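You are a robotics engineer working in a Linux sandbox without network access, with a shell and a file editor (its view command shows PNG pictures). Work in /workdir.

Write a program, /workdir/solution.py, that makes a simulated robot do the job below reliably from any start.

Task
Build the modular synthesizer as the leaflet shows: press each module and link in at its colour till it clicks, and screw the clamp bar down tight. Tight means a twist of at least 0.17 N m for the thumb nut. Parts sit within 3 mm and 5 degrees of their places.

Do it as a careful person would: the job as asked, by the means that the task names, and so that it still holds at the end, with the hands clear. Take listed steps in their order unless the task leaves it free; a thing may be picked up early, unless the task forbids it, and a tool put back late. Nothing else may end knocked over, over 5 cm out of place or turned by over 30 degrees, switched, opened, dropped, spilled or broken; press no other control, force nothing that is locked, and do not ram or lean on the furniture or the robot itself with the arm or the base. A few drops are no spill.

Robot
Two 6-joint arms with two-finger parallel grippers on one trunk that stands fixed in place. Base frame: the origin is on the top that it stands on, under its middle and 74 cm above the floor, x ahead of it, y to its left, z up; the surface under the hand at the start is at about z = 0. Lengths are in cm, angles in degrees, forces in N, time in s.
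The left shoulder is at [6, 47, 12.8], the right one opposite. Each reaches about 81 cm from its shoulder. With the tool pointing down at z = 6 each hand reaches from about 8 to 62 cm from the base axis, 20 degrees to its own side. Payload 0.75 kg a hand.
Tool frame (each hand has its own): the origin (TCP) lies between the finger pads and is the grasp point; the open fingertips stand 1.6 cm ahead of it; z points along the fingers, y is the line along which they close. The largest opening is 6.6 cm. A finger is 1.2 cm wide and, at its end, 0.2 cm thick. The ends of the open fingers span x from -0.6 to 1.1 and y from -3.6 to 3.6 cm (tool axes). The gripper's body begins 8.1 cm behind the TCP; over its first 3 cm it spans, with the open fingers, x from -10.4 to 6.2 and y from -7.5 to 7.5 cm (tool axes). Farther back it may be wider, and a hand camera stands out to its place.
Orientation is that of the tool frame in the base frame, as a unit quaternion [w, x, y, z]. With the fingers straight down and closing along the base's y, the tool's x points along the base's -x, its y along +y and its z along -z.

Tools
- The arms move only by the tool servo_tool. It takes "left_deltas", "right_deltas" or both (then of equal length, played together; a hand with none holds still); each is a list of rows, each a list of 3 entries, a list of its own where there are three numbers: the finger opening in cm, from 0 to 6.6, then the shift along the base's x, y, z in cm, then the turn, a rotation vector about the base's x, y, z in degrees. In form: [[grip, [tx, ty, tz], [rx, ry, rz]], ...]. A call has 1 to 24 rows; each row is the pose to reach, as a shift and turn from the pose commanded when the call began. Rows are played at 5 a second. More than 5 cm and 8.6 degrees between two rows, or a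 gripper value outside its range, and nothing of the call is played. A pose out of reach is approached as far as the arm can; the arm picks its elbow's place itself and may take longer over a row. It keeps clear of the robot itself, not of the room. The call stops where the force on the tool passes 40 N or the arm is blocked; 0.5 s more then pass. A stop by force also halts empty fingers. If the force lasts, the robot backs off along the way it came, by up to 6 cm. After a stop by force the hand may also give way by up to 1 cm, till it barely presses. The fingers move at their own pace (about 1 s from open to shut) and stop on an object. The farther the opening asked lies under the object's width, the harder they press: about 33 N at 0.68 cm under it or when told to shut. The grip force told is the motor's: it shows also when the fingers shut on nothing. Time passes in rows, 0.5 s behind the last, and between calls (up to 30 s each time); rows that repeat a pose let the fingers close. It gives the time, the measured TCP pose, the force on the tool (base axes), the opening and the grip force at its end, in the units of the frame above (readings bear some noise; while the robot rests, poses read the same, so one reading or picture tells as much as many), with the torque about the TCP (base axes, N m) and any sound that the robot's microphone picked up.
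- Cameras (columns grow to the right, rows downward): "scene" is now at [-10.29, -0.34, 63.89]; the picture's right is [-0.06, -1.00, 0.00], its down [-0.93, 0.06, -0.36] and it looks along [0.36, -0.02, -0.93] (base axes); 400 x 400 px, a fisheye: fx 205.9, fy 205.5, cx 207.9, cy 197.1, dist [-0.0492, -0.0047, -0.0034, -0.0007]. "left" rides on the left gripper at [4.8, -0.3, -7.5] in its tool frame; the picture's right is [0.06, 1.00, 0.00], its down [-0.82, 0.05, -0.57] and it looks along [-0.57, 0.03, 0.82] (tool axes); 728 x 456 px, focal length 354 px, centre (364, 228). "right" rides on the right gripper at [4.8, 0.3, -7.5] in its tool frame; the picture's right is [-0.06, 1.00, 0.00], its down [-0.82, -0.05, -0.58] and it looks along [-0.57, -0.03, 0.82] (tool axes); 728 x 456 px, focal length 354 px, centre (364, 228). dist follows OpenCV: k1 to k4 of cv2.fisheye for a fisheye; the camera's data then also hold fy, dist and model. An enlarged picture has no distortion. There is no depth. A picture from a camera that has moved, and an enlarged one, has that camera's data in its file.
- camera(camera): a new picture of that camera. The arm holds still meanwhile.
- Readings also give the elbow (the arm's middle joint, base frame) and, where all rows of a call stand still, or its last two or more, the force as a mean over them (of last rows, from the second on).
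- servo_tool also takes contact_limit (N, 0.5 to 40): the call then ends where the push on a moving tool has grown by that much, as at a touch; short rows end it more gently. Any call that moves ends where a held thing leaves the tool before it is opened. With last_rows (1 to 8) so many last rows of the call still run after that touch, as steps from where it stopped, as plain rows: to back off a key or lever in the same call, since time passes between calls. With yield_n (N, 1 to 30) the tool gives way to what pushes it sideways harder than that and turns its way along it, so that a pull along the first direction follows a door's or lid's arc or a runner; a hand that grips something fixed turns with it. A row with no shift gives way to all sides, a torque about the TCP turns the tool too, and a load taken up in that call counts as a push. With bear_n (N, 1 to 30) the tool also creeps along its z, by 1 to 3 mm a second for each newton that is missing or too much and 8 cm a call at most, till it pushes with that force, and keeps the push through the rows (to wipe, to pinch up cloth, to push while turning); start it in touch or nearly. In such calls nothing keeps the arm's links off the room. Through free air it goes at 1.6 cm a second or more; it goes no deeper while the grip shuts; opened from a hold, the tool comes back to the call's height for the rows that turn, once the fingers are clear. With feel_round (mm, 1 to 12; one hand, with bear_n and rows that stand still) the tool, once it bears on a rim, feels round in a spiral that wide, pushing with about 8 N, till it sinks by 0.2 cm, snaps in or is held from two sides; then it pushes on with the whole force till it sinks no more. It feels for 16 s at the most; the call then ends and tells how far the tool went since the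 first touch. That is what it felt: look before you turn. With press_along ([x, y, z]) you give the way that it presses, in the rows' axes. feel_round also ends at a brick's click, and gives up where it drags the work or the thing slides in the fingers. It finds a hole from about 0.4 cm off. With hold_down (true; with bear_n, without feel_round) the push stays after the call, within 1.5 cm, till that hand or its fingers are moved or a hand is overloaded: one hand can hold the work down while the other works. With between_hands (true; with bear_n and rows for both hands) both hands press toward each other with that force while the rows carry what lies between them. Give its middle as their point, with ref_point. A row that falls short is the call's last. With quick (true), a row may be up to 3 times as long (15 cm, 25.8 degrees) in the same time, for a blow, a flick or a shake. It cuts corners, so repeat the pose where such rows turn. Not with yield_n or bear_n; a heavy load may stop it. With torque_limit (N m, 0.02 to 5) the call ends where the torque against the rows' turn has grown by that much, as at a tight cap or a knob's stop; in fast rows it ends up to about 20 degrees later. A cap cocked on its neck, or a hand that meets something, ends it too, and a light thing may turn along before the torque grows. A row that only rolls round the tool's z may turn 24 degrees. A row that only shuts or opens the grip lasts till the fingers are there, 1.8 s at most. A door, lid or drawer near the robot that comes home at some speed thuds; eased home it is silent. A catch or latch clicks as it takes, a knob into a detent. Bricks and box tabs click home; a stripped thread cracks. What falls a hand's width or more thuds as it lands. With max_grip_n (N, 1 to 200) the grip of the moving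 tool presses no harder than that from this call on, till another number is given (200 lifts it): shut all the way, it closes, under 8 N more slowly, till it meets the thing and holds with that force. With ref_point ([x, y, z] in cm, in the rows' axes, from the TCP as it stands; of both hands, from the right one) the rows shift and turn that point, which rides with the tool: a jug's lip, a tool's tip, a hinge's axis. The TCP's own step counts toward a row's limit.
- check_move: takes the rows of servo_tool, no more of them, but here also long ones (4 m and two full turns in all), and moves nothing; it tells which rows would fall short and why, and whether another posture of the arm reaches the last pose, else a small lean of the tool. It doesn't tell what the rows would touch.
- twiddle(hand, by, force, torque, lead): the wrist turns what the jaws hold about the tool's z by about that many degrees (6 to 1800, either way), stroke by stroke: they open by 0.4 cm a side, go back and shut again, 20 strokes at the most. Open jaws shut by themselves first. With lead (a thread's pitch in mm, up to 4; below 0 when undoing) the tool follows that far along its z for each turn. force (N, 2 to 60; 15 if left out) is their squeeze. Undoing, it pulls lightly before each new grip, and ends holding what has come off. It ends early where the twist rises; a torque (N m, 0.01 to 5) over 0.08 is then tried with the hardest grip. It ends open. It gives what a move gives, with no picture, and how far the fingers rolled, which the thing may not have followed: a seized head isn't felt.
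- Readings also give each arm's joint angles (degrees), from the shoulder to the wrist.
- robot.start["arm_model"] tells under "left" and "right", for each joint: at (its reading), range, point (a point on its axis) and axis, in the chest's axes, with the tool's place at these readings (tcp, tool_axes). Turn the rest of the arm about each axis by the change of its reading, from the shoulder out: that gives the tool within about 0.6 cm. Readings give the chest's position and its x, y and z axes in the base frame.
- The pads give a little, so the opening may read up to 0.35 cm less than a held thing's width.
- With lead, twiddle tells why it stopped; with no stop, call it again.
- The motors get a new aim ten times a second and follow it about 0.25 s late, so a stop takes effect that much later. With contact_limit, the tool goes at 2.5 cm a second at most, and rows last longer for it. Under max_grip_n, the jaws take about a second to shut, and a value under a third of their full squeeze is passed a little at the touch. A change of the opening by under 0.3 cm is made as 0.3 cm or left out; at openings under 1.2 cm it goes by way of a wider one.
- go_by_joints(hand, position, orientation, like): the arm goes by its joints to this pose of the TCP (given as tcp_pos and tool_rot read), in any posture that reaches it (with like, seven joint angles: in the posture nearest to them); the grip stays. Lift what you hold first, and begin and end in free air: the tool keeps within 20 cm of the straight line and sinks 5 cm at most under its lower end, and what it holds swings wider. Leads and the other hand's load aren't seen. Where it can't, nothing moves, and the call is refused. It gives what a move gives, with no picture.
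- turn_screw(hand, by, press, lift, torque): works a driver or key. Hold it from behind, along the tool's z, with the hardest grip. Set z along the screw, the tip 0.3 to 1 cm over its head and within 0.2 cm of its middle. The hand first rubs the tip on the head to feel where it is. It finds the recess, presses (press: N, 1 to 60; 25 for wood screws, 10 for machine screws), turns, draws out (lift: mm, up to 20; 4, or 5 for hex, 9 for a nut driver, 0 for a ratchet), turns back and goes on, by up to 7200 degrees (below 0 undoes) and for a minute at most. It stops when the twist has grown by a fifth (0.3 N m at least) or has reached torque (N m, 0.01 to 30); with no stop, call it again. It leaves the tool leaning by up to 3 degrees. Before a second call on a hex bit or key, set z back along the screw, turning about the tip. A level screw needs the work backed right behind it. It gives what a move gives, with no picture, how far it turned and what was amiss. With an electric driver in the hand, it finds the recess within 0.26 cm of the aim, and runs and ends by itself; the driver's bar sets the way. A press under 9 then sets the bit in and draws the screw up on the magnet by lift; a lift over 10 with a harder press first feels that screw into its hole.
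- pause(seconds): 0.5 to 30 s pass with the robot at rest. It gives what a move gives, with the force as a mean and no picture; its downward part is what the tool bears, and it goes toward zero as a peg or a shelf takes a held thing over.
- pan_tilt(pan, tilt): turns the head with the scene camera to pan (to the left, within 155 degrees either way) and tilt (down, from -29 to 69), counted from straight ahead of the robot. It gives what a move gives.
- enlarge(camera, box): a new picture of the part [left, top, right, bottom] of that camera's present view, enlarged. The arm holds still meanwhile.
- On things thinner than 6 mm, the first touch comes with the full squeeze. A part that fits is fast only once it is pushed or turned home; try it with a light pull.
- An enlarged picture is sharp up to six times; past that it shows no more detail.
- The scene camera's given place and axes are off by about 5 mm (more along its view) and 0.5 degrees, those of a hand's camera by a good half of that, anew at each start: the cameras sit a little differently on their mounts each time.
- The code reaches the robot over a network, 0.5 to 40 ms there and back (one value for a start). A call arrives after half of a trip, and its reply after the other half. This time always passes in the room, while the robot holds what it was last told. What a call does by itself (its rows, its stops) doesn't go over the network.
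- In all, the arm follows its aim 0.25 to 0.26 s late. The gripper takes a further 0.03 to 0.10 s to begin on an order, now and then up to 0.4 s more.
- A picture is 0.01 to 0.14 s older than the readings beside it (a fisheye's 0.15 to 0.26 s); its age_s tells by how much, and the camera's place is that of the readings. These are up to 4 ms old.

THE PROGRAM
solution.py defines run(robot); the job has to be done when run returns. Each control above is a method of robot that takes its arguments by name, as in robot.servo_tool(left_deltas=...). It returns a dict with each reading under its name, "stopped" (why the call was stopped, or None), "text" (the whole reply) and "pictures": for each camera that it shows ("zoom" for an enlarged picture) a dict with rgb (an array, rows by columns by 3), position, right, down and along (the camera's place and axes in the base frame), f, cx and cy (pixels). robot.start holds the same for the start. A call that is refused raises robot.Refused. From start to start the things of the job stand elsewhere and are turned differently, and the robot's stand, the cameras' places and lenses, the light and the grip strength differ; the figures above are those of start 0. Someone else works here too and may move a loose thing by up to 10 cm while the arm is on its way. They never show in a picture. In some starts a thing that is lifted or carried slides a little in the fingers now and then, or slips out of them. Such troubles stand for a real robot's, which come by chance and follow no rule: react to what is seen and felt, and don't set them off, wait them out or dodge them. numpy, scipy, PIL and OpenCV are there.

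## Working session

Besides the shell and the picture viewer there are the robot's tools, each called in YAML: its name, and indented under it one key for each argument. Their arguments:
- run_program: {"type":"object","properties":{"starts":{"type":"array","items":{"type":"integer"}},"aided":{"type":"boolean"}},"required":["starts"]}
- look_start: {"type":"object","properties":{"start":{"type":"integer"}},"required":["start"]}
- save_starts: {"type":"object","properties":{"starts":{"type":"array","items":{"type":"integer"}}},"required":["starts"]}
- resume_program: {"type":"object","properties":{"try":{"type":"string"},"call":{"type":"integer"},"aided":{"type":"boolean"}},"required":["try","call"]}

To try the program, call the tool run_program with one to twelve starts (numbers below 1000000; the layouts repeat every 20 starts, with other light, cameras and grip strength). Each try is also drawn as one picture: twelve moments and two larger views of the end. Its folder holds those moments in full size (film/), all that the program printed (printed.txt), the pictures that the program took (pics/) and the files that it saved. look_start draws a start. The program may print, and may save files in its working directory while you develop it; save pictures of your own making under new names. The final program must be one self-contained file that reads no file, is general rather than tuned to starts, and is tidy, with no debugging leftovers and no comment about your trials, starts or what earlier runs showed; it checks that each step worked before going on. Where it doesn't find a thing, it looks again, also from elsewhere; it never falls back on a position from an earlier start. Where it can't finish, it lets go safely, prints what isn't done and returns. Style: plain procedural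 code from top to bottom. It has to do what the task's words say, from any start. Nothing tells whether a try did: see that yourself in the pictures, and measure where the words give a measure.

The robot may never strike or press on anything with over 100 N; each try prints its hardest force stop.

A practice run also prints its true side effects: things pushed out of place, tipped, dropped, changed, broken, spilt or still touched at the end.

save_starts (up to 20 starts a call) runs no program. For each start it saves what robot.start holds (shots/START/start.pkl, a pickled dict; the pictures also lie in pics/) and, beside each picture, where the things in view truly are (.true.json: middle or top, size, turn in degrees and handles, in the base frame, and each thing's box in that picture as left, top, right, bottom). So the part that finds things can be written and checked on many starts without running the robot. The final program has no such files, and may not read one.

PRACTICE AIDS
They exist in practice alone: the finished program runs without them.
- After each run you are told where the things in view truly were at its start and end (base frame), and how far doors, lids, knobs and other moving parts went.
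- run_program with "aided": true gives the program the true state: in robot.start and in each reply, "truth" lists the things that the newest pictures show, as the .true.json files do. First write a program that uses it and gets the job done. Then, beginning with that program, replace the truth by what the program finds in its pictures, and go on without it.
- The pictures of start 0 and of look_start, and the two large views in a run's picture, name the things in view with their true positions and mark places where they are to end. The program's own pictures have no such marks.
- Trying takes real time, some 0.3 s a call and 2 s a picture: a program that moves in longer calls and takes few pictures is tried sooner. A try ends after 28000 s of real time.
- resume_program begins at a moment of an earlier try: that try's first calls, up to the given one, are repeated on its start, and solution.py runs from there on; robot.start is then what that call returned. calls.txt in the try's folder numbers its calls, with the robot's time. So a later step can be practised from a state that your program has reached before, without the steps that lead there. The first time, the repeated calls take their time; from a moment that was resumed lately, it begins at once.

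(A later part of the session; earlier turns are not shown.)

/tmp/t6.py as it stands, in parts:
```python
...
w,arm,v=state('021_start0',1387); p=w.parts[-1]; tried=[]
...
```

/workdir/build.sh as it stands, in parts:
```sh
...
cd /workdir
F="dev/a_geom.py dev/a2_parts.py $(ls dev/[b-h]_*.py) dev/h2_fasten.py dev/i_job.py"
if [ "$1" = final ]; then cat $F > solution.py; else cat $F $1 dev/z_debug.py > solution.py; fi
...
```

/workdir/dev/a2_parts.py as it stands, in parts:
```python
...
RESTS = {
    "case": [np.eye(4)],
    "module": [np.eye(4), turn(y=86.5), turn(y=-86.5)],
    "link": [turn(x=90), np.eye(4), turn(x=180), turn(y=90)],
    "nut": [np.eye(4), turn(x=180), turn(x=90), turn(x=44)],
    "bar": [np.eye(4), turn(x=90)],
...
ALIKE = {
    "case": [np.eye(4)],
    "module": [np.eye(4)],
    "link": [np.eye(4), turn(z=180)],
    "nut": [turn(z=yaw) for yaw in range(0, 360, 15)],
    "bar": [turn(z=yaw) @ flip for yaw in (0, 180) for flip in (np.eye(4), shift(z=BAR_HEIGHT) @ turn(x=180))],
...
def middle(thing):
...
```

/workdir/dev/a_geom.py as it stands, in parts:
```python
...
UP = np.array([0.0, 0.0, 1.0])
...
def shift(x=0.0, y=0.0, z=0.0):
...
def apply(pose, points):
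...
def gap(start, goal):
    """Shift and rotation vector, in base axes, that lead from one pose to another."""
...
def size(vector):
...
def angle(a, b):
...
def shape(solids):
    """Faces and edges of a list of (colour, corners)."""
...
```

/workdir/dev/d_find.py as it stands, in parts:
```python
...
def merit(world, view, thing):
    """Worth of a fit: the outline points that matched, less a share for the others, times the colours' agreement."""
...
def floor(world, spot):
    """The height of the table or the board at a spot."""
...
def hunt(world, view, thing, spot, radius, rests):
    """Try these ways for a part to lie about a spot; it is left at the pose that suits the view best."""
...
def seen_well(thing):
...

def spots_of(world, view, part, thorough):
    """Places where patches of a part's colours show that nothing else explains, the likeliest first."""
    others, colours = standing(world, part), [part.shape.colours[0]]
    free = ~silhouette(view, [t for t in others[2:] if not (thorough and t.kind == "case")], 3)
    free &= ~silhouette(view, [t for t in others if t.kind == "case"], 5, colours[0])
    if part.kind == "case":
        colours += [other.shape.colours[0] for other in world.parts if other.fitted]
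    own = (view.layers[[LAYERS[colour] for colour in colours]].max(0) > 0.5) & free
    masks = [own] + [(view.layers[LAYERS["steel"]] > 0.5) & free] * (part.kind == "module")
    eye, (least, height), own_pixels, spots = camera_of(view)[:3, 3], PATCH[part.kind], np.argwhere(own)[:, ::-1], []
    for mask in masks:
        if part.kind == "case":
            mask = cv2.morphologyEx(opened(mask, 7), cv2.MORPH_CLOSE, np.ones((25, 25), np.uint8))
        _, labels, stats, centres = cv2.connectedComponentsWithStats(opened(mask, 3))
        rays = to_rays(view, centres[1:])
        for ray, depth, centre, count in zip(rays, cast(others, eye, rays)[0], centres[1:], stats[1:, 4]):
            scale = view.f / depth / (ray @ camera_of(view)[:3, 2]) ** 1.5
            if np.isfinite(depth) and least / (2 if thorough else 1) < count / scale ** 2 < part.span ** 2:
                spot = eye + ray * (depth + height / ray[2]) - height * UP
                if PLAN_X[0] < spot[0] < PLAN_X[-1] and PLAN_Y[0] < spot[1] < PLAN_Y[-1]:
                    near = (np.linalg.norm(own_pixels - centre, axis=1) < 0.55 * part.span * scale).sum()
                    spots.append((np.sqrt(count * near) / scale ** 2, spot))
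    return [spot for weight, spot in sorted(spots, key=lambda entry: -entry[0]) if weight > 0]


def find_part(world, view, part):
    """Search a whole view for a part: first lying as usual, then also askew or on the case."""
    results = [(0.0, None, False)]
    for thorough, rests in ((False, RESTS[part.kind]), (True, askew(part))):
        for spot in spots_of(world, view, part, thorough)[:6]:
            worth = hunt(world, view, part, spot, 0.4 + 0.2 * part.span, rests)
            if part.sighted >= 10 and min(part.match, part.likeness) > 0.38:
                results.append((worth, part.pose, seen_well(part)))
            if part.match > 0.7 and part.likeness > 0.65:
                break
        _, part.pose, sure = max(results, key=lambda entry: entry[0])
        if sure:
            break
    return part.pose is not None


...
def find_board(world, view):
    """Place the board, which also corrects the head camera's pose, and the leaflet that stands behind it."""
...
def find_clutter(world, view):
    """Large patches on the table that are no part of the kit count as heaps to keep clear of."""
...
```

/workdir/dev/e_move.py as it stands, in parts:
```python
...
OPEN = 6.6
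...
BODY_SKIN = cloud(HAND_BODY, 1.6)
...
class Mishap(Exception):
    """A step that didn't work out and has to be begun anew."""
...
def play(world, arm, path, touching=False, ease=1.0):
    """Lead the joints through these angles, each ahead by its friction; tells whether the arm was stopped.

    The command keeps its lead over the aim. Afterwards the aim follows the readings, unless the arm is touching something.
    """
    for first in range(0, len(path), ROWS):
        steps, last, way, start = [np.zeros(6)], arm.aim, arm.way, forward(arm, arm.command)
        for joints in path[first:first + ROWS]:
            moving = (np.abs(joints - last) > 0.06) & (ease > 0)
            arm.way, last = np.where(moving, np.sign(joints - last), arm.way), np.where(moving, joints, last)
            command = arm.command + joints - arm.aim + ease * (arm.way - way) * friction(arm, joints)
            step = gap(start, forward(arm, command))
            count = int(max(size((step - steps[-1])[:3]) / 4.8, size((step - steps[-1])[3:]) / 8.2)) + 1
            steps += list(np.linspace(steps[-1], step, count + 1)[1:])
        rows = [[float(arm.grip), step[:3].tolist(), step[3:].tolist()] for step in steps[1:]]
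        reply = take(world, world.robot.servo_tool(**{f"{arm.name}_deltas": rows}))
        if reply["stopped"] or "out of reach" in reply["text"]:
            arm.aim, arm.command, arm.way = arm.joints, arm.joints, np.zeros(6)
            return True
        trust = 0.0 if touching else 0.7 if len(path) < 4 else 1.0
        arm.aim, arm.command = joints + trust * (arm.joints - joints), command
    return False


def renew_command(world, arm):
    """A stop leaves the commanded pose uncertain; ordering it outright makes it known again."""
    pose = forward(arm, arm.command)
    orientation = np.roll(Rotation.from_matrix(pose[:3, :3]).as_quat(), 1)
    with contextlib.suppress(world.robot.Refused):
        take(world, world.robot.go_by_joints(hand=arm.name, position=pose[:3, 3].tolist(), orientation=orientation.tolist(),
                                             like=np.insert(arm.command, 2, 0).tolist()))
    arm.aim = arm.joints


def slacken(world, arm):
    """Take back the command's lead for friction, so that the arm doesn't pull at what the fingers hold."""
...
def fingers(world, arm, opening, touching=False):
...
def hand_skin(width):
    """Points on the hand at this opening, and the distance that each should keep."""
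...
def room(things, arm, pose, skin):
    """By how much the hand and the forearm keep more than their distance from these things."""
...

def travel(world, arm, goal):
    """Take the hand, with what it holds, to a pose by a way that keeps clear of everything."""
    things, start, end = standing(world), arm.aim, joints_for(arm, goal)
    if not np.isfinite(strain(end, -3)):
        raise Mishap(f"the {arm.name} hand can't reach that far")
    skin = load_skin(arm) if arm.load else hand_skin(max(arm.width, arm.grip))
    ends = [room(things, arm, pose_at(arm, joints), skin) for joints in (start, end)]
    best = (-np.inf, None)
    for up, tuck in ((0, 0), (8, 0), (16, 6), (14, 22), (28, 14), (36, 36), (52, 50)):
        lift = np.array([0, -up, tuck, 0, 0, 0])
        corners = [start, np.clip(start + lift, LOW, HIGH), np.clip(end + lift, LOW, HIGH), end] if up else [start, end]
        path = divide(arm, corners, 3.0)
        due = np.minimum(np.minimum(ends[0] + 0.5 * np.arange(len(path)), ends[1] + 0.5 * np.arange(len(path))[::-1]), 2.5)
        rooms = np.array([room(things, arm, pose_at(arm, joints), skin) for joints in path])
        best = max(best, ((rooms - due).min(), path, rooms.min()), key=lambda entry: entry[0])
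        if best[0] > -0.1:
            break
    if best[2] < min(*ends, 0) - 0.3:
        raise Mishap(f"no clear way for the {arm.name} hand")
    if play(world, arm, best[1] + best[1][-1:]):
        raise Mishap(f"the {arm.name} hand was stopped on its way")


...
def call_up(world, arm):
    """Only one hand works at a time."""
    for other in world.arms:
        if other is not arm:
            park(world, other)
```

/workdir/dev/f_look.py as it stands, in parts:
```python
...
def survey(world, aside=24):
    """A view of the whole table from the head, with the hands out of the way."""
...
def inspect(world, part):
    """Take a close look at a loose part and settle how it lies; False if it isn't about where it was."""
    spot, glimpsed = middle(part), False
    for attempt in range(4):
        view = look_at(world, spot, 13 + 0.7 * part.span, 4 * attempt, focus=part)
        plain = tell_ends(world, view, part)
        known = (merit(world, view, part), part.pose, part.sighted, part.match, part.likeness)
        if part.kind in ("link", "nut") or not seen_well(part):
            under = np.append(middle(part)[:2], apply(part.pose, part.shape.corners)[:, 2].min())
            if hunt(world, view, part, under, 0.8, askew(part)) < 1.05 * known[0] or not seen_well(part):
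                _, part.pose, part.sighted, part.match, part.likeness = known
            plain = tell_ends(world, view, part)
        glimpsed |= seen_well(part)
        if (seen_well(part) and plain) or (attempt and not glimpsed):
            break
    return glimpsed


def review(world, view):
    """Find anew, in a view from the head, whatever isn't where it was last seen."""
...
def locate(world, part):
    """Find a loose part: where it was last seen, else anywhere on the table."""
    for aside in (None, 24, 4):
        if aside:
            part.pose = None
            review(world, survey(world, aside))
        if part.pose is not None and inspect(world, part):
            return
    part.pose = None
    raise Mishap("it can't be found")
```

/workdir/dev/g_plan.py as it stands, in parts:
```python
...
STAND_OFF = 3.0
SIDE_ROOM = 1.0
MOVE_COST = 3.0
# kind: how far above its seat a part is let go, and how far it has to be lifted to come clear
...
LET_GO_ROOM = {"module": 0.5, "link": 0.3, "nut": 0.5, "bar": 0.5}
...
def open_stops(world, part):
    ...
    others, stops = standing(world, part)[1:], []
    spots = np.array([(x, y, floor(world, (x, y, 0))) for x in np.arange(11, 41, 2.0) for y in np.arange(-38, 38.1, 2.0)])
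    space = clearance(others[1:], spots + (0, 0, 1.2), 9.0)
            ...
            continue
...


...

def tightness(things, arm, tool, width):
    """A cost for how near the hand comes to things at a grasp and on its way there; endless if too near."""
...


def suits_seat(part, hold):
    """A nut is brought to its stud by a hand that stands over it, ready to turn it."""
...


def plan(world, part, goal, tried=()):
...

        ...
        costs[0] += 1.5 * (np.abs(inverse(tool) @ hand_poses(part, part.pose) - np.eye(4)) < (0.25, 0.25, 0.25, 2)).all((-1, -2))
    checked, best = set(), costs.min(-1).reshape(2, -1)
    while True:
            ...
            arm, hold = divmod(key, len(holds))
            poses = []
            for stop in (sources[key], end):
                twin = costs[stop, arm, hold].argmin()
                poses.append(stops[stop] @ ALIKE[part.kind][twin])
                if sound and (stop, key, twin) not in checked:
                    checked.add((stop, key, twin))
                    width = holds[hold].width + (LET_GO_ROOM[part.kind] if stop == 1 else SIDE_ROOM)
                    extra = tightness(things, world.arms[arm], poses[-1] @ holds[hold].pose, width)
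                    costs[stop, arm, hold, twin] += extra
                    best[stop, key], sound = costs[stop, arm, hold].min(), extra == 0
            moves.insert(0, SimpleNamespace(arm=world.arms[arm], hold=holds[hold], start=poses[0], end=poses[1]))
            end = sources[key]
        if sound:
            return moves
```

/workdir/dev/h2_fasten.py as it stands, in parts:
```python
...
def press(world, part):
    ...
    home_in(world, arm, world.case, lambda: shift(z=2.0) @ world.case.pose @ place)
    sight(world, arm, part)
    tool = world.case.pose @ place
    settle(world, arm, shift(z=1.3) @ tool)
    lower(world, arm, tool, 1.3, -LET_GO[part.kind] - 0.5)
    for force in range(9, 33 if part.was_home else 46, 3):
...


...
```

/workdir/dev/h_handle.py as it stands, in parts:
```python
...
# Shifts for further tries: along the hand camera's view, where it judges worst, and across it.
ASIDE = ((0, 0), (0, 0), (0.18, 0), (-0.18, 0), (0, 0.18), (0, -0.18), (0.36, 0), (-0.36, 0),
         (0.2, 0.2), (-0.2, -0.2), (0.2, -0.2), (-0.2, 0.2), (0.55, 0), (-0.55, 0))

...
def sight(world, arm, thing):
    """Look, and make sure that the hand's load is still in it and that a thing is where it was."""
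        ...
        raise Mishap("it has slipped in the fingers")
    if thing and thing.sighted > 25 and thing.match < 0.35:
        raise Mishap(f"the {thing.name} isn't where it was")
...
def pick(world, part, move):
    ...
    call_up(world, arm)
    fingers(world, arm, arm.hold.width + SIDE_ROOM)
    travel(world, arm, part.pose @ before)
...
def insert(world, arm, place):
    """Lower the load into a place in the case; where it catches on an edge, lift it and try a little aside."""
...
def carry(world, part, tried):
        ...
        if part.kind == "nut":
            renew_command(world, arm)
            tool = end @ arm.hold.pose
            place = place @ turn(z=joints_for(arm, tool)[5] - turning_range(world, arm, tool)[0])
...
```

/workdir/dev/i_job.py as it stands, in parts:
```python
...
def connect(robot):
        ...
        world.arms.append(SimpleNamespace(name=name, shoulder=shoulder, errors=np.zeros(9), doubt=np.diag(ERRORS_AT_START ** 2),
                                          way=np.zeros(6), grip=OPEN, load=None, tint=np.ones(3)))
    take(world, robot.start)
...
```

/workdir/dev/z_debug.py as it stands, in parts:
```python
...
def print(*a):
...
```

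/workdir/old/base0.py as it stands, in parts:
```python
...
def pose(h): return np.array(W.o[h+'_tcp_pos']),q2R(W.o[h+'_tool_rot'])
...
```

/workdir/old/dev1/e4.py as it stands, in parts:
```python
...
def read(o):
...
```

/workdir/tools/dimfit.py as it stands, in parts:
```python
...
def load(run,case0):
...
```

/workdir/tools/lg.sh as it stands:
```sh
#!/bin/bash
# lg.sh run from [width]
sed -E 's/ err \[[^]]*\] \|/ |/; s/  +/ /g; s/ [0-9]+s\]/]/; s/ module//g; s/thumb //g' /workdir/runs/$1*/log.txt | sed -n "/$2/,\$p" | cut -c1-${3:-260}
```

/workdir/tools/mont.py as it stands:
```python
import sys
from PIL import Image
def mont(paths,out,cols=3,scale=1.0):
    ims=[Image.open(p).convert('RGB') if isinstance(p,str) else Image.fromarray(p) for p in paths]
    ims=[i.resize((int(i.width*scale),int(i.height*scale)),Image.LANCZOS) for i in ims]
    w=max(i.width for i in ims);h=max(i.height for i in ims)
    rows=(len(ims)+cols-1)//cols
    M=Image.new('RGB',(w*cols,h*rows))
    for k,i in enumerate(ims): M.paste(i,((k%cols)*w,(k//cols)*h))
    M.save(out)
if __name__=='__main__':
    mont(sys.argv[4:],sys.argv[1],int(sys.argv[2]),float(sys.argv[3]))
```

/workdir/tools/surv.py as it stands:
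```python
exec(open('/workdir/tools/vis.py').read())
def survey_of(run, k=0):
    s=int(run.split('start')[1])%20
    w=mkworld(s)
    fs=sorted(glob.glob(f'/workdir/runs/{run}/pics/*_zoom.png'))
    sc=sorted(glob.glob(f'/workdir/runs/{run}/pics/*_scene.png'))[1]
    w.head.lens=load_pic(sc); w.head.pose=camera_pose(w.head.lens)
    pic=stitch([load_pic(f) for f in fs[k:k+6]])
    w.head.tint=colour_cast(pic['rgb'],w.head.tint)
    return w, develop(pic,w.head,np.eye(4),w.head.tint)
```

```bash
cd /workdir; ls runs | sed 's/_.*//' | sort | uniq -c | tr '\n' ' '; ls runs | grep -E "^02[0-2]" | tr '\n' ' '; ls shots | tr '\n' ' '; ls runs/022_start14; sed -n 1,137p dev/z_debug.py
```

```text
      1 002       1 003       1 004       1 005       1 006       8 007       2 008       1 009       1 010       1 011       1 012       1 013       1 014       1 015       2 016       2 017       3 018       4 019       6 020       6 021      12 022 020_start0 020_start1 020_start2 020_start3 020_start5 020_start6 021_start0 021_start3 021_start5 021_start7 021_start8 021_start9 022_start0 022_start10 022_start11 022_start13 022_start14 022_start15 022_start16 022_start17 022_start18 022_start19 022_start7 022_start9 0 1 10 11 12 13 14 15 16 17 18 19 2 3 4 5 6 7 8 9 H0062.jpg
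H0185.jpg
H0251.jpg
H0327.jpg
H0399.jpg
H0411.jpg
H0462.jpg
L0020.jpg
L0022.jpg
L0030.jpg
L0032.jpg
L0035.jpg
L0040.jpg
L0045.jpg
L0048.jpg
L0055.jpg
L0057.jpg
L0061.jpg
L0082.jpg
L0085.jpg
L0088.jpg
L0089.jpg
L0103.jpg
L0106.jpg
L0112.jpg
L0116.jpg
L0123.jpg
L0137.jpg
L0140.jpg
L0153.jpg
L0156.jpg
L0159.jpg
L0165.jpg
L0170.jpg
L0172.jpg
L0177.jpg
L0179.jpg
L0184.jpg
L0204.jpg
L0207.jpg
L0208.jpg
L0223.jpg
L0226.jpg
L0231.jpg
L0238.jpg
L0241.jpg
L0248.jpg
L0250.jpg
L0272.jpg
L0275.jpg
L0276.jpg
L0291.jpg
L0298.jpg
L0303.jpg
L0309.jpg
L0314.jpg
L0318.jpg
L0322.jpg
L0324.jpg
L0326.jpg
L0343.jpg
L0346.jpg
L0347.jpg
L0362.jpg
L0365.jpg
L0368.jpg
L0371.jpg
L0373.jpg
L0378.jpg
L0381.jpg
L0388.jpg
L0393.jpg
L0395.jpg
L0398.jpg
L0410.jpg
L0428.jpg
L0437.jpg
L0442.jpg
L0445.jpg
L0452.jpg
L0456.jpg
L0459.jpg
L0461.jpg
L0488.jpg
L0491.jpg
L0494.jpg
L0511.jpg
L0528.jpg
L0545.jpg
L0562.jpg
L0579.jpg
L0596.jpg
L0613.jpg
L0620.jpg
L0624.jpg
L0641.jpg
L0658.jpg
L0675.jpg
L0692.jpg
L0702.jpg
L0712.jpg
L0715.jpg
L0719.jpg
L0732.jpg
L0734.jpg
L0737.jpg
L0751.jpg
L0756.jpg
L0770.jpg
L0772.jpg
L0778.jpg
L0792.jpg
L0797.jpg
L0811.jpg
L0815.jpg
L0830.jpg
L0833.jpg
L0847.jpg
L0849.jpg
L0854.jpg
S0015.jpg
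S0133.jpg
S0150.jpg
S0727.jpg
S0746.jpg
S0765.jpg
S0787.jpg
S0806.jpg
S0825.jpg
S0842.jpg
S0863.jpg
calls.txt
film
film.png
log.txt
moves.txt
pics
printed.txt
solution.py
states.pkl


# ================================================================ DEV ONLY
import time, traceback, pickle, builtins, functools
np.set_printoptions(precision=2, suppress=True, linewidth=200)
DBG = SimpleNamespace(calls=0, log=None, truth={}, world=None, t=0, depth=0, looks=0, shown=[])


def print(*a):
    DBG.log.write(f"[{DBG.calls} {DBG.t:.0f}s] " + "  " * DBG.depth + " ".join(str(x) for x in a) + "\n"); DBG.log.flush()
    if str(a[0]).startswith(("Not", "All", "!", "Stopped")) or (len(a) == 1 and ": " in str(a[0])):
        if a not in DBG.shown: builtins.print(*a)
        DBG.shown.append(a)


class Spy:
    def __init__(self, robot):
        self.r, self.start, self.Refused = robot, robot.start, robot.Refused

    def __getattr__(self, name):
        def call(**k):
            o = getattr(self.r, name)(**k)
            DBG.grip = max(o.get("left_grip_force", 0), o.get("right_grip_force", 0))
            DBG.calls += 1; DBG.t = o.get("time_s", DBG.t)
            for t in o.get("truth") or []:
                DBG.truth.setdefault(t["name"], {})
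            if o.get("truth"):
                for n in {t["name"] for t in o["truth"]}:
                    DBG.truth[n] = [t for t in o["truth"] if t["name"] == n]
            odd = [l for l in o.get("text", "").split("\n") if not l.startswith(("left_", "right_", "time_s", "chest", "head pan", "truth"))]
            DBG.odd = [l for l in odd if l.strip() and 'joints allow' not in l] if name == "servo_tool" else ""
            if name not in ("camera", "enlarge") and (o.get("stopped") or name == "twiddle" or any(w in o.get("text", "") for w in ("heard", "felt", "sank"))):
                print("   reply", name, [l for l in odd if "joints allow" not in l])
            return o
        return call


def truth_note(thing):
    key = {"case": "synthesizer case"}.get(thing.name, "nut" if thing.kind == "nut" else thing.name.split()[0] + (" shorting" if thing.kind == "link" else " "))
    found = [t for n, ts in DBG.truth.items() if key in n for t in ts]
    if not found or thing.kind not in MIDDLES:
        return ""
    t = min(found, key=lambda t: size(middle(thing) - t["centre"]))
    return f"err {middle(thing) - t['centre']} tilt {angle(thing.pose[:3, 2], UP):.0f}/{t['tilt']}"


def overlay(view, things, name):
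    im = view.rgb.clip(0, 255).astype(np.uint8)
    for u in outline(view, things, [t for t in things if t.kind in MIDDLES or t.kind == "board"], 4).pixels:
        x, y = np.round(u).astype(int); im[y, x] = (0, 255, 255); im[min(y + 1, len(im) - 1), x] = (0, 255, 255)
    cv2.putText(im, name, (4, 16), cv2.FONT_HERSHEY_SIMPLEX, 0.55, (255, 255, 0), 2)
    cv2.imwrite(name + ".jpg", im[..., ::-1], [cv2.IMWRITE_JPEG_QUALITY, 90])


def traced(name, after=None):
    f = globals()[name]
    def g(*a, **k):
        if not after:
            print(name, *[getattr(x, "name", "") for x in a]); DBG.depth += 1
        try:
            r = f(*a, **k)
        except Mishap as e:
            if not after: print("MISHAP", e)
            raise
        finally:
            if not after: DBG.depth -= 1
        if after: after(r, *a, **k)
        return r
    globals()[name] = g


def after_look(view, world, arm, *a, **k):
    riders, view.riders = view.riders, view.riders[:1]
    things = standing(world) + [arm.load] * bool(arm.load)
    overlay(view, things, f"L{DBG.calls:04d}")
    view.riders = riders
    with open("states.pkl", "ab") as f:
        pickle.dump(dict(call=DBG.calls, arm=arm.name, pose=arm.pose, mount=arm.mount, width=arm.width, tint=arm.tint, errors=[a.errors for a in world.arms], joints=[a.joints for a in world.arms],
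                         load=arm.load and arm.load.name, board=world.board.pose, leaflet=world.leaflet.pose, clutter=[c.solids for c in world.clutter], parts={p.name: (p.pose, p.fitted) for p in world.parts}), f)
    print("look", arm.name, view.good, "err", arm.errors, "|", "; ".join(f"{t.name} {t.sighted}/{t.match:.2f}" + (" " + truth_note(t) if DBG.truth else "") for t in things if t.kind in MIDDLES and t.sighted >= 12),
          *(("| carried", gap(inverse(arm.hold.pose), arm.carried), f"w {arm.width} like {arm.load.likeness:.2f}") if arm.load else ()))


def after_plan(m, world, part, *a, **k):
    print("plan", m and " > ".join(f"{x.arm.name[0]} w{x.hold.width} l{x.hold.lean} ({angle(-(x.start @ x.hold.pose)[:3, 2], UP):.0f}/{angle(-(x.end @ x.hold.pose)[:3, 2], UP):.0f}) from {x.start[:3, 3]} t{angle(x.start[:3, 2], UP):.0f} to {x.end[:3, 3]}" for x in m))


for name in "get_bearings survey carry locate inspect pick insert set_down put_back press screw fit_part recover in_seat confirm".split():
    if name in globals(): traced(name)
traced("look", after_look); traced("plan", after_plan)
traced("find_mount", lambda r, w, a: print("mount", a.name, r, a.mount[:3, 3]))
traced("connect", lambda w, r: setattr(DBG, "world", w))
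traced("find_part", lambda r, w, v, p, *a: print("find", p.name, r, r and (middle(p), round(angle(p.pose[:3, 2], UP)), truth_note(p))))
traced("hunt", lambda r, w, v, p, *a: v.body is w.head or print("hunt", p.name, round(r), middle(p), "tilt", round(angle(p.pose[:3, 2], UP)), f"{p.sighted}/{p.match:.2f}/{p.likeness:.2f}"))
traced("settle", lambda r, w, a, g, *x, **k: off_by(a, g) > 0.12 and print("settle left", gap(a.pose, g), a.force))
traced("lower", lambda r, w, a, tool, *x: print("LOWER", a.load and a.load.name, round(r, 2), gap(tool, a.pose)[:2], "F", a.force[2]))
traced("stroke", lambda r, w, p, last: print("STROKE", round(p.turned), round(r, 2), "idle", round(np.median(p.torques[:30]), 3), np.array(p.torques[-6:]) if r > 0.07 else "", "w", p.arm.width, "grip", DBG.grip, "case", w.case.pose[:2, 3], round(heading(w.case.pose[:3, 0]), 1)))
traced("turning_range", lambda r, w, a, t: print("range", a.name, r))
traced("bear_down", lambda r, w, a, t, f: (w.clicked or r) and print("PRESS", f, gap(t, a.pose)[:3], a.force, w.clicked))
traced("favour", lambda r, v, t, p, *a: print("favour", p.name, round(r, 2)))
traced("relief", lambda r, v, p: print("relief", round(r, 2)))
real_develop = develop


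def develop(*a):
    DBG.view = real_develop(*a)
    return DBG.view


def after_head(r, world, arm):
    hand = SimpleNamespace(shape=shape(HAND_BODY + finger_solids(FINGER_SHADE, arm.width)), pose=arm.pose, kind="hand")
    overlay(DBG.view, standing(world) + [arm.load, hand], f"H{DBG.calls:04d}")
    print("HEAD", arm.load.name, r[:2], f"{arm.load.sighted}/{arm.load.match:.2f} case {world.case.sighted}/{world.case.match:.2f}", *((truth_note(arm.load), truth_note(world.case)) if DBG.truth else ()))


traced("misjudged", after_head)
traced("survey", lambda v, w, *a: cv2.imwrite(f"S{DBG.calls:04d}.jpg", v.rgb.clip(0, 255).astype(np.uint8)[..., ::-1]))
real_play = play


def play(world, arm, path, *a, **k):
    before = arm.joints
    r = real_play(world, arm, path, *a, **k)
    DBG.moves.write(f"[{DBG.calls}] {arm.name[0]} n{len(path)} q {arm.joints} want {path[-1] - before} left {path[-1] - arm.joints} = {gap(forward(arm, arm.joints), forward(arm, path[-1]))} F {arm.force} w {arm.width} {r or ''} {DBG.odd}\n"); DBG.moves.flush()
    return r


real_run = run


def run(robot):
    DBG.log, DBG.moves = open("log.txt", "w"), open("moves.txt", "w"); t0 = time.process_time()
    try:
        real_run(Spy(robot))
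    except Exception:
        print("!", ''.join(l for l in traceback.format_exc().splitlines(True) if l.startswith(('  File','<run','Val','Typ','Ind','Key','Att','Nam','Ref','num','Zer')) and ', in g' not in l).replace('File "solution.py", line','')[-500:])
    print("! calls", DBG.calls, "cpu", round(time.process_time() - t0))
```

```bash
cd /workdir; ls shots/14 shots/14/pics; python3 - <<'E'
import json,glob
for f in glob.glob('/workdir/shots/14/pics/*scene*.true.json'):
    d=json.load(open(f)); 
    for t in (d if isinstance(d,list) else d.get('things',d)): print({k:v for k,v in t.items() if k in('name','centre','tilt','turn','size')})
E
cat > /tmp/t20.py <<'E'
exec(open('/workdir/tools/surv.py').read())
for run in sys.argv[1:]:
    s=int(run.split('start')[1])%20
    w,v=survey_of(run); find_board(w,v)
    for kinds in (("case",), ("bar",), ("module",)):
        for part in sorted(w.parts, key=lambda part: "white" in part.name):
            if part.kind in kinds: find_part(w,v,part)
    find_clutter(w,v)
    d=json.load(open(glob.glob(f'/workdir/shots/{s}/pics/*scene*.true.json')[0])); d=d if isinstance(d,list) else d['things']
    nut=[p for p in w.parts if p.kind=='nut'][0]; yl=[p for p in w.parts if p.name=='yellow link'][0]
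    for t in d:
        if 'nut' in t['name'] or 'yellow short' in t['name']:
            out=[]
            for p in (nut,yl):
                c=np.array(t['centre']); spot=np.array([c[0],c[1],floor(w,c)])
                m=hunt(w,v,p,spot,0.4+0.2*p.span,RESTS[p.kind]); out.append(f"{p.kind} {m:5.1f} {p.sighted}/{p.match:.2f}/{p.likeness:.2f} t{angle(p.pose[:3,2],UP):.0f}"); p.pose=None
            print(run,t['name'][:12].ljust(12),'tilt',t['tilt'],' | '.join(out),flush=True)
E
(python3 /tmp/t20.py 022_start14 022_start10 022_start11 022_start13 022_start15 022_start16 022_start17 022_start18 022_start19 > /tmp/o1.txt 2>&1 &
python3 /tmp/t20.py 022_start0 022_start7 022_start9 021_start3 021_start5 021_start8 020_start1 020_start2 020_start6 > /tmp/o2.txt 2>&1; wait); cat /tmp/o1.txt /tmp/o2.txt
```

```text
shots/14:
pics
start.pkl

shots/14/pics:
000_left.json
000_left.png
000_left.true.json
000_right.json
000_right.png
000_right.true.json
000_scene.json
000_scene.png
000_scene.true.json
{'name': 'synthesizer case', 'centre': [33.3, 2.9, 4.5], 'size': [20.6, 14.0, 6.7], 'tilt': 0}
{'name': 'clamp bar', 'centre': [20.8, -17.6, 2.4], 'size': [20.0, 1.4, 0.9], 'tilt': 0}
{'name': 'orange oscillator module', 'centre': [35.5, -30.3, 2.6], 'size': [3.6, 12.8, 6.0], 'tilt': 63}
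{'name': 'purple filter module', 'centre': [34.3, 19.9, 4.1], 'size': [3.6, 12.8, 6.0], 'tilt': 0}
{'name': 'white amplifier module', 'centre': [34.3, 28.4, 4.1], 'size': [3.6, 12.8, 6.0], 'tilt': 0}
{'name': 'pink output module', 'centre': [30.6, -17.7, 2.9], 'size': [3.6, 12.8, 6.0], 'tilt': 86}
{'name': 'thumb nut', 'centre': [15.2, 8.0, 0.8], 'size': [2.5, 2.5, 1.6], 'tilt': 0}
{'name': 'red shorting link', 'centre': [24.6, 22.6, 1.7], 'size': [3.0, 1.2, 2.6], 'tilt': 90}
{'name': 'blue shorting link', 'centre': [20.6, 32.6, 1.7], 'size': [3.0, 1.2, 2.6], 'tilt': 90}
{'name': 'synthesizer kit board', 'centre': [30.8, 2.9, 1.0], 'size': [66.0, 25.0, 1.9], 'tilt': 0}
{'name': 'synthesizer leaflet', 'centre': [53.9, 2.9, 13.3], 'size': [42.0, 19.3, 26.5], 'tilt': 0}
{'name': 'yellow kids t-shirt', 'centre': [31.2, 47.7, 2.7]}
022_start14 thumb nut    tilt 0 nut  17.7 27/0.96/0.99 t3 | link   4.1 33/0.55/0.64 t86
022_start10 thumb nut    tilt 0 nut  19.3 28/1.00/0.98 t0 | link   3.1 34/0.56/0.45 t84
022_start10 thumb nut    tilt 0 nut  19.2 28/1.00/0.98 t1 | link   2.6 32/0.53/0.44 t82
022_start10 yellow short tilt 90 nut   4.0 25/0.52/0.91 t93 | link  19.2 35/0.86/0.99 t88
022_start11 yellow short tilt 60 nut   4.6 26/0.54/0.92 t90 | link  15.3 34/0.76/0.97 t89
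022_start13 thumb nut    tilt 0 nut  18.6 27/1.00/0.98 t1 | link   4.2 35/0.51/0.70 t86
022_start15 thumb nut    tilt 0 nut  11.8 26/0.92/0.73 t1 | link   3.8 34/0.53/0.61 t90
022_start15 yellow short tilt 0 nut   4.3 21/0.57/0.94 t53 | link  14.9 24/0.96/0.94 t2
022_start16 yellow short tilt 90 nut   3.6 26/0.50/0.86 t89 | link  19.5 37/0.84/0.98 t87
022_start18 yellow short tilt 90 nut   2.7 28/0.43/0.93 t92 | link  14.8 28/0.86/0.95 t91
022_start19 yellow short tilt 0 nut   6.2 25/0.64/0.92 t84 | link  13.4 23/0.91/0.95 t3
022_start7 yellow short tilt 90 nut   0.9 26/0.35/0.92 t88 | link   9.3 35/0.57/0.98 t89
022_start9 yellow short tilt 90 nut   4.5 33/0.48/0.92 t83 | link  20.5 38/0.84/0.99 t89
021_start3 thumb nut    tilt 0 nut  17.9 26/1.00/0.98 t1 | link   2.2 33/0.48/0.44 t90
021_start5 yellow short tilt 90 nut   4.5 30/0.50/0.93 t35 | link  10.5 34/0.62/0.97 t88
021_start8 thumb nut    tilt 0 nut  16.6 28/0.93/0.94 t2 | link   1.3 31/0.39/0.61 t92
021_start8 thumb nut    tilt 0 nut  19.2 28/1.00/0.98 t0 | link   3.8 32/0.56/0.57 t84
021_start8 yellow short tilt 90 nut   5.0 26/0.58/0.86 t91 | link  10.8 33/0.64/0.97 t90
020_start1 thumb nut    tilt 0 nut  17.6 27/0.96/0.98 t1 | link   3.2 32/0.53/0.54 t87
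020_start1 thumb nut    tilt 0 nut  19.3 28/1.00/0.99 t1 | link   3.4 32/0.56/0.51 t87
020_start1 yellow short tilt 90 nut   3.2 25/0.48/0.90 t93 | link  11.8 32/0.69/0.95 t90
020_start2 thumb nut    tilt 0 nut  18.6 27/1.00/0.99 t2 | link   2.9 32/0.56/0.43 t84
020_start2 thumb nut    tilt 0 nut  18.6 27/1.00/0.98 t2 | link   3.7 33/0.55/0.57 t86
020_start2 yellow short tilt 90 nut   2.7 28/0.43/0.94 t41 | link   9.9 29/0.66/0.96 t87
020_start6 yellow short tilt 90 nut   3.4 26/0.50/0.83 t88 | link  15.7 36/0.75/0.97 t90
```

```bash
cd /workdir; tools/lg.sh 022_start10 "fit_part clamp" 170 | head -60
```

```text
[451] fit_part clamp bar
[451] carry clamp bar 
[451] locate clamp bar
[451] inspect clamp bar
[454] look right True | case 64/0.58 err [ 0.18 0.05 -1.19] tilt 0/0; clamp bar 124/0.93 err [ 0.26 0. -0.03] tilt 4/0
[454] plan r w1.4 l0 (4/0) from [ 21.03 -22.61 1.92] t4 to [39.18 -2. 5.76]
[454] pick clamp bar 
[458] look right True | clamp bar 180/1.00 err [0.23 0.04 0.04] tilt 2/0
[460] look right True | clamp bar 178/1.00 err [0.22 0.06 0.07] tilt 1/0
[465] look right True | clamp bar 169/0.88 err [ 0.2 0.29 -0.07] tilt 1/1 | carried [-0.26 -0. -0.04 0.15 -0.56 0.14] w 1.29 like 1.00
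[465] insert right 
[466] reply servo_tool ['stopped in row 5 (right hand): the held thing left the tool; the commanded pose is now the measured one']
[466] MISHAP the right hand was stopped on its way
[466] MISHAP the right hand was stopped on its way
[466] clamp bar: the right hand was stopped on its way
[466] recover 
[466] survey 
[474] find clamp bar True (array([ 24.13, -21.93, 1.9 ]), 76, 'err [ 0.33 -0.23 0.3 ] tilt 76/180')
[474] carry clamp bar 
[474] locate clamp bar
[474] inspect clamp bar
[478] look right True | case 76/0.74 err [ 0.12 0.19 -1.19] tilt 0/0; clamp bar 111/0.90 err [ 0.15 -0.42 0.21] tilt 82/180; left nut 19/0.95 err [ 0.14 -0.02 0.17] tilt 
[478] plan None
[478] MISHAP no hand can take it as it lies
[478] clamp bar: no hand can take it as it lies
[478] recover 
[478] survey 
[486] carry clamp bar 
[486] locate clamp bar
[486] inspect clamp bar
[489] look right True | case 82/0.73 err [ 0.1 0.27 -1.19] tilt 0/0; clamp bar 112/0.90 err [ 0.14 -0.46 0.19] tilt 83/180; left nut 19/0.89 err [ 0.14 -0.02 0.17] tilt 0
[489] plan None
[489] MISHAP no hand can take it as it lies
[489] clamp bar: no hand can take it as it lies
[489] recover 
[489] survey 
[497] carry clamp bar 
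[497] locate clamp bar
[497] inspect clamp bar
[500] look right True | case 92/0.59 err [ 0.1 0.32 -1.19] tilt 0/0; clamp bar 108/0.92 err [ 0.11 -0.48 0.2 ] tilt 82/180; left nut 19/0.89 err [ 0.14 -0.02 0.17] tilt 0
[500] plan None
[500] MISHAP no hand can take it as it lies
[500] clamp bar: no hand can take it as it lies
[500] recover 
[500] survey 
[508] carry clamp bar 
[508] locate clamp bar
[508] inspect clamp bar
[511] look right True | case 80/0.65 err [ 0.1 0.31 -1.19] tilt 0/0; clamp bar 109/0.92 err [ 0.12 -0.51 0.2 ] tilt 82/180; left nut 19/0.89 err [ 0.14 -0.02 0.17] tilt 0
[511] plan None
[511] MISHAP no hand can take it as it lies
[511] clamp bar: no hand can take it as it lies
[511] recover 
[511] survey 
[519] carry clamp bar 
[519] locate clamp bar
[519] inspect clamp bar
[522] look right True | case 85/0.60 err [ 0.1 0.3 -1.19] tilt 0/0; clamp bar 109/0.91 err [ 0.11 -0.52 0.19] tilt 82/180; left nut 19/0.95 err [ 0.14 -0.02 0.17] tilt 0/
[522] plan None
[522] MISHAP no hand can take it as it lies
```

```bash
cd /workdir; python3 tools/mont.py view/a.png 2 1 runs/022_start10/L0478.jpg runs/022_start10/L0454.jpg
```

```text
(no output)
```

View /workdir/view/a.png

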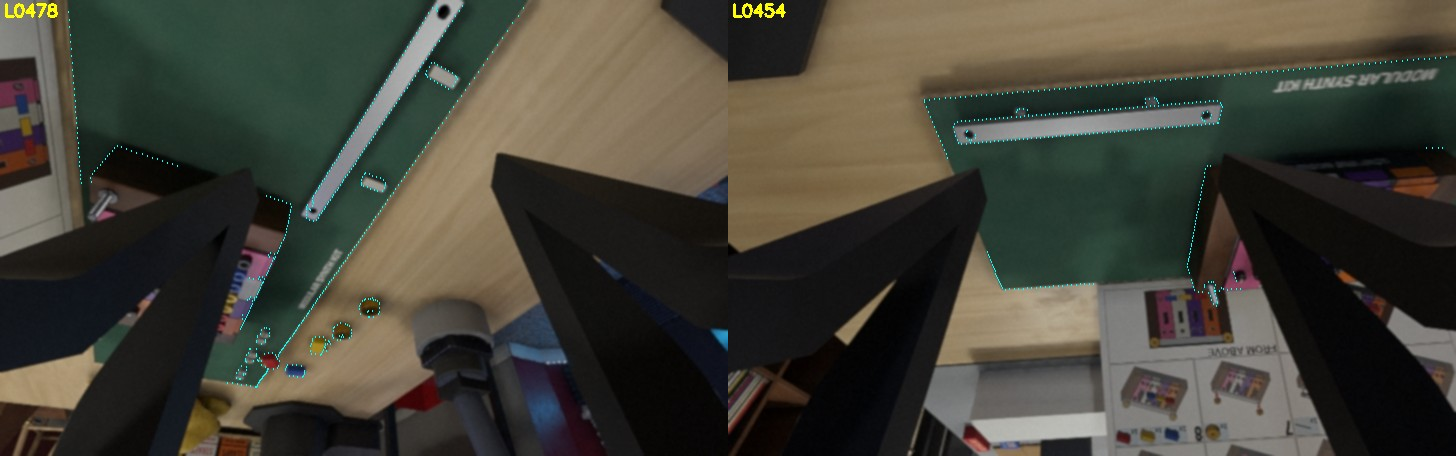

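```bash
cd /workdir; cat /tmp/t8.py; cat /tmp/t6.py; cat /tmp/t11.py
```

```text
exec(open('/workdir/tools/vis.py').read())
def show(m): return m and " > ".join(f"{x.arm.name[0]} w{x.hold.width} l{x.hold.lean} c{x.hold.cost:.1f} ({angle(-(x.start @ x.hold.pose)[:3, 2], UP):.0f}/{angle(-(x.end @ x.hold.pose)[:3, 2], UP):.0f}) t{angle(x.start[:3, 2], UP):.0f} to {x.end[:3, 3].round()}" for x in m)
kind=sys.argv[1]; N=int(sys.argv[2]); rng=np.random.default_rng(int(sys.argv[3]) if len(sys.argv)>3 else 0)
import re
def first_state(run,name):
    f=False
    for l in open(f'/workdir/runs/{run}/log.txt'):
        if 'fit_part' in l: f=name in l
        if f and ' plan ' in l: return state(run,int(l[1:].split()[0]))[0]
box={'link':((3,35),(0,40)),'nut':((6,30),(-30,15)),'module':((18,42),(-42,38)),'bar':((12,30),(-36,-10))}[kind]
names={'link':['blue link','yellow link','red link'],'nut':['left thumb nut'],'module':['orange module','purple module','pink module'],'bar':['clamp bar']}[kind]
bad=0; hist={}; t0=time.time()
for run in ('021_start3','021_start5','021_start8','020_start12'):
  if not os.path.exists('/workdir/runs/'+run): continue
  for name in names:
    w=first_state(run,name); p=[p for p in w.parts if p.name==name][0]; n=0
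    while n<N:
        spot=np.array([rng.uniform(*box[0]),rng.uniform(*box[1]),0]); spot[2]=floor(w,spot)
        r=rng.integers(USUAL[kind]) if kind!='link' else int(rng.random()<0.1)
        p.pose=resting(p,RESTS[kind][r],rng.uniform(0,360),spot)
        pts=apply(p.pose,p.skin)
        if clearance(standing(w,p)[2:],pts).min()<0.02 or clearance(standing(w,p)[:2],pts).min()<-0.02: continue
        n+=1
        m=plan(w,p,w.case.pose@shift(z=LET_GO[p.kind])@p.seat); hist[len(m or [])]=hist.get(len(m or []),0)+1
        if not m:
            near=sorted((round(clearance([t],pts,20.).min(),1),t.name) for t in standing(w,p)[2:])[:3]
            print(run,name,r,spot.round(1),round(heading(p.pose[:3,0])),near)
print(hist,round(time.time()-t0))
exec(open('/workdir/tools/vis.py').read())
def show(m): print("plan", m and " > ".join(f"{x.arm.name[0]} w{x.hold.width} l{x.hold.lean} c{x.hold.cost:.1f} ({angle(-(x.start @ x.hold.pose)[:3, 2], UP):.0f}/{angle(-(x.end @ x.hold.pose)[:3, 2], UP):.0f}) t{angle(x.start[:3, 2], UP):.0f} to {x.end[:3, 3].round()}" for x in m))
for run,call,name in (('020_start6',1194,'red link'),('021_start7',1193,'yellow link'),('021_start9',1237,'red link')):
    w,arm,v=state(run,call); p=[p for p in w.parts if p.name==name][0]
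    t=time.time(); m=plan(w,p,w.case.pose@shift(z=LET_GO[p.kind])@p.seat); print(run[4:],name,round(time.time()-t,1),end=' '); show(m)
w,arm,v=state('021_start0',1387); p=w.parts[-1]; tried=[]
for k in range(4):
    m=plan(w,p,w.case.pose@shift(z=LET_GO[p.kind])@p.seat,tried); show(m); tried.append(m[0].start@m[0].hold.pose); print(joints_for(m[0].arm,tried[-1]@shift(z=-3)))
exec(open('/workdir/tools/vis.py').read())
import re
kind=sys.argv[1]
for run in sorted(glob.glob('/workdir/runs/02[12]*')):
    S={}
    f=open(run+'/states.pkl','rb')
    try:
        while True: s=pickle.load(f); S[s['call']]=s
    except EOFError: pass
    ins=False; out=[]
    for l in open(run+'/log.txt'):
        if ' insert ' in l: ins=True; n=0
        if ' press ' in l or 'set_down' in l or 'screw' in l or 'recover' in l: ins=False
        if ' plan ' in l and 'None' not in l: hold=l.split('plan')[1].split('from')[0]
        if ins and ' look ' in l: last=l
        if ins and 'LOWER' in l and kind in l:
            name=re.search(r'LOWER (.*?) (-?\d)',l)[1]; h=float(l.split(name)[1].split()[0])
            c=int(last[1:].split()[0]); s=S[c]
            g=lambda nm:(lambda m: m and np.array(m[1].split(),float))(re.search(nm+r' \d+/[\d.]+ err \[([^\]]*)\]',last))
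            a,b=g(name),g('case')
            if a is None or b is None: continue
            ahead=turn(z=heading((s['pose']@s['mount'])[:3,2]))
            rel=ahead[:3,:3].T@(a-b-(0,0,1.19))
            car=re.search(r'carried \[([^\]]*)\]',last)[1].split(); t=re.search(name+r' \d+/[\d.]+ err \[[^\]]*\] tilt (\d+/\d+)',last)[1]
            if n==0: out.append(f"{run[14:]} {name[:3]} {hold} rel {rel} tilt {t} car {' '.join(car)} :")
            out[-1]+=f" {h}"; n+=1
    print('\n'.join(out))
```

```bash
cd /workdir; python3 - <<'E'
import re
def sub(f,a,b,n=1):
    s=open(f).read(); assert s.count(a)>=1,(f,a); 
    if n==1: assert s.count(a)==1,(f,a,s.count(a))
    open(f,'w').write(s.replace(a,b))
# 1 unsure
sub('dev/e_move.py','''            arm.aim, arm.command, arm.way = arm.joints, arm.joints, np.zeros(6)
''','''            arm.aim, arm.command, arm.way, arm.unsure = arm.joints, arm.joints, np.zeros(6), True
''')
sub('dev/e_move.py','''    arm.aim = arm.joints


def slacken''','''    arm.aim, arm.unsure = arm.joints, False


def slacken''')
sub('dev/e_move.py','''        travel(world, arm, goal)


def call_up''','''        travel(world, arm, goal)
    if arm.unsure:
        renew_command(world, arm)


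def call_up''')
sub('dev/e_move.py','''        if other is not arm:
            park''','''        if other is not arm or arm.unsure:
            park''')
sub('dev/i_job.py','way=np.zeros(6), grip=OPEN, load=None, tint','way=np.zeros(6), grip=OPEN, load=None, unsure=True, tint')
sub('dev/h_handle.py','''            renew_command(world, arm)
''','')
sub('dev/h2_fasten.py','''    renew_command(world, arm)
''','')
# 2
sub('dev/h_handle.py','thing.match < 0.35:','thing.match < (0.2 if thing is world.case else 0.35):')
# 3
sub('dev/d_find.py','''def spots_of(''','''def look_alikes(world, part):
    """Parts of another kind that have much the same size and colour."""
    return [other for other in world.parts if {part.shape.colours[0], other.shape.colours[0]} == {"brass", "yellow"}]


def foot(part):
    """The spot under a part's middle, at the height of its lowest corner."""
    return np.append(middle(part)[:2], apply(part.pose, part.shape.corners)[:, 2].min())


def mistaken(world, view, part):
    """Whether a look-alike would suit the view better in a part's place."""
    rivals, worth = [SimpleNamespace(**vars(other)) for other in look_alikes(world, part)[:1]], merit(world, view, part)
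    spot, known, part.pose = foot(part), part.pose, None
    outdone = any(hunt(world, view, rival, spot, 0.8, RESTS[rival.kind]) > 1.2 * worth for rival in rivals)
    part.pose = known
    return outdone


def spots_of(''')
sub('dev/d_find.py','''            if part.sighted >= 10 and min(part.match, part.likeness) > 0.38:
                results.append((worth, part.pose, seen_well(part)))
            if part.match > 0.7 and part.likeness > 0.65:
                break
''','''            if part.sighted >= 10 and min(part.match, part.likeness) > 0.38 and not mistaken(world, view, part):
                results.append((worth, part.pose, seen_well(part)))
                if part.match > 0.7 and part.likeness > 0.65:
                    break
''')
sub('dev/f_look.py','''            under = np.append(middle(part)[:2], apply(part.pose, part.shape.corners)[:, 2].min())
            if hunt(world, view, part, under, 0.8,''','''            if hunt(world, view, part, foot(part), 0.8,''')
sub('dev/f_look.py','''        glimpsed |= seen_well(part)
''','''        if seen_well(part) and part.match < 0.8 and mistaken(world, view, part):
            return False
        glimpsed |= seen_well(part)
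''')
sub('dev/f_look.py','''            part.pose = None
            review(world, survey(world, aside))''','''            for other in (part, *look_alikes(world, part)):
                other.pose = other.pose if other.fitted else None
            review(world, survey(world, aside))''')
# 5
sub('dev/h_handle.py','ASIDE = ((0, 0), (0, 0), (0.18, 0), (-0.18, 0), (0, 0.18), (0, -0.18), (0.36, 0), (-0.36, 0),\n         (0.2, 0.2), (-0.2, -0.2), (0.2, -0.2), (-0.2, 0.2), (0.55, 0), (-0.55, 0))',
 'ASIDE = ((0, 0), (0, 0), (-0.18, 0), (0.18, 0), (0, 0.18), (0, -0.18), (-0.36, 0), (0.36, 0),\n         (-0.2, -0.2), (0.2, 0.2), (-0.2, 0.2), (0.2, -0.2), (-0.55, 0), (0.55, 0))')
# 6
sub('dev/h2_fasten.py','''    sight(world, arm, part)
    tool = world''','''    sight(world, arm, part)
    if size(gap(world.case.pose @ part.seat, part.pose)[:2]) > 0.45:
        raise Mishap("it stands beside its seat")
    tool = world''')
# 7
s=open('dev/g_plan.py').read()
a=s.index('def tightness'); b=s.index('def suits_seat')
s=s[:a]+'''def tightness(things, arm, tool, openings):
    """A cost for how near the hand comes to things at a grasp and on its ways there and back, and the opening that fits."""
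    for rank, opening in enumerate(openings):
        skin = hand_skin(opening)
        if all(room(things, arm, pose, skin) > 0 for pose in (tool, tool @ shift(z=-STAND_OFF), shift(z=2) @ tool)):
            body = room(things, arm, tool, [column[-len(BODY_SKIN):] for column in skin])
            return 0.8 * max(0.0, 1 - body) + 2.0 * rank, opening
    return np.inf, None


'''+s[b:]
s=s.replace('SIDE_ROOM = 1.0\n','SIDE_ROOM, LEAST_SIDE_ROOM = 1.0, 0.55\n')
s=s.replace('checked, best = set(), costs','openings, best = {}, costs')
s=s.replace('''            poses = []
            for stop in (sources[key], end):
                twin = costs[stop, arm, hold].argmin()
                poses.append(stops[stop] @ ALIKE[part.kind][twin])
                if sound and (stop, key, twin) not in checked:
                    checked.add((stop, key, twin))
                    width = holds[hold].width + (LET_GO_ROOM[part.kind] if stop == 1 else SIDE_ROOM)
                    extra = tightness(things, world.arms[arm], poses[-1] @ holds[hold].pose, width)
                    costs[stop, arm, hold, twin] += extra
                    best[stop, key], sound = costs[stop, arm, hold].min(), extra == 0
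            moves.insert(0, SimpleNamespace(arm=world.arms[arm], hold=holds[hold], start=poses[0], end=poses[1]))
''','''            poses = []
            for stop in (end, sources[key]):
                twin = costs[stop, arm, hold].argmin()
                poses.append(stops[stop] @ ALIKE[part.kind][twin])
                if sound and (stop, key, twin) not in openings:
                    rooms = [LET_GO_ROOM[part.kind]] if stop == 1 else [SIDE_ROOM, LEAST_SIDE_ROOM][:1 if stop else 2]
                    extra, openings[stop, key, twin] = tightness(things, world.arms[arm], poses[-1] @ holds[hold].pose,
                                                                 np.add(rooms, holds[hold].width))
                    costs[stop, arm, hold, twin] += extra
                    best[stop, key], sound = costs[stop, arm, hold].min(), extra == 0
            moves.insert(0, SimpleNamespace(arm=world.arms[arm], hold=holds[hold], end=poses[0], start=poses[1],
                                            opening=openings.get((stop, key, twin))))
''')
s=s.replace('np.arange(11, 41, 2.0)','np.arange(13, 41, 2.0)')
open('dev/g_plan.py','w').write(s)
sub('dev/h_handle.py','fingers(world, arm, arm.hold.width + SIDE_ROOM)','fingers(world, arm, move.opening)')
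E
./build.sh; python3 /tmp/t6.py; (python3 /tmp/t8.py link 15 > /tmp/o1.txt 2>&1 & (python3 /tmp/t8.py nut 15; python3 /tmp/t8.py module 6;  python3 /tmp/t8.py bar 10) > /tmp/o2.txt 2>&1; wait); cat /tmp/o1.txt /tmp/o2.txt
```

```text
1916 solution.py
start6 red link 0.8 plan l w1.8 l0 c1.5 (2/0) t91 to [24. 20.  2.] > l w3.0 l48 c0.9 (42/48) t90 to [29.  7.  7.]
start7 yellow link 0.9 plan l w1.8 l0 c1.5 (1/0) t91 to [30. 20.  2.] > l w3.0 l48 c0.9 (42/48) t90 to [28.  3.  7.]
start9 red link 1.5 plan l w1.8 l0 c1.5 (0/0) t90 to [13. 13.  1.] > l w3.0 l48 c0.9 (42/48) t90 to [29. -3.  7.]
plan l w3.0 l58 c0.9 (31/58) t89 to [29.  6.  7.]
[-66.55 -24.82 158.32 -42.5   24.1   61.59]
plan l w3.0 l58 c0.9 (31/58) t89 to [29.  6.  7.]
[-66.55 -24.82 158.32 -42.5   24.1   61.59]
plan l w3.0 l90 c0.2 (1/0) t89 to [12.  6.  1.] > l w3.0 l48 c0.9 (42/48) t90 to [29.  6.  7.]
[-79.85  -5.45 133.04  -3.69  54.54  15.33]
plan l w3.0 l58 c0.9 (31/58) t89 to [29.  6.  7.]
[-66.55 -24.82 158.32 -42.5   24.1   61.59]
021_start3 blue link 0 [18.5 35.6  0. ] 129 [(np.float64(0.8), 'heap'), (np.float64(4.8), 'stand'), (np.float64(20.0), 'case')]
021_start3 blue link 0 [17.1 38.2  0. ] 153 [(np.float64(1.3), 'heap'), (np.float64(1.7), 'stand'), (np.float64(20.0), 'case')]
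021_start3 red link 1 [32.3  5.1  1.1] 25 [(np.float64(0.1), 'case'), (np.float64(10.5), 'leaflet'), (np.float64(20.0), 'heap')]
{2: 38, 1: 94, 0: 3} 46
{2: 11, 3: 27, 1: 7} 110
{1: 34, 2: 20} 16
{1: 30} 2
```

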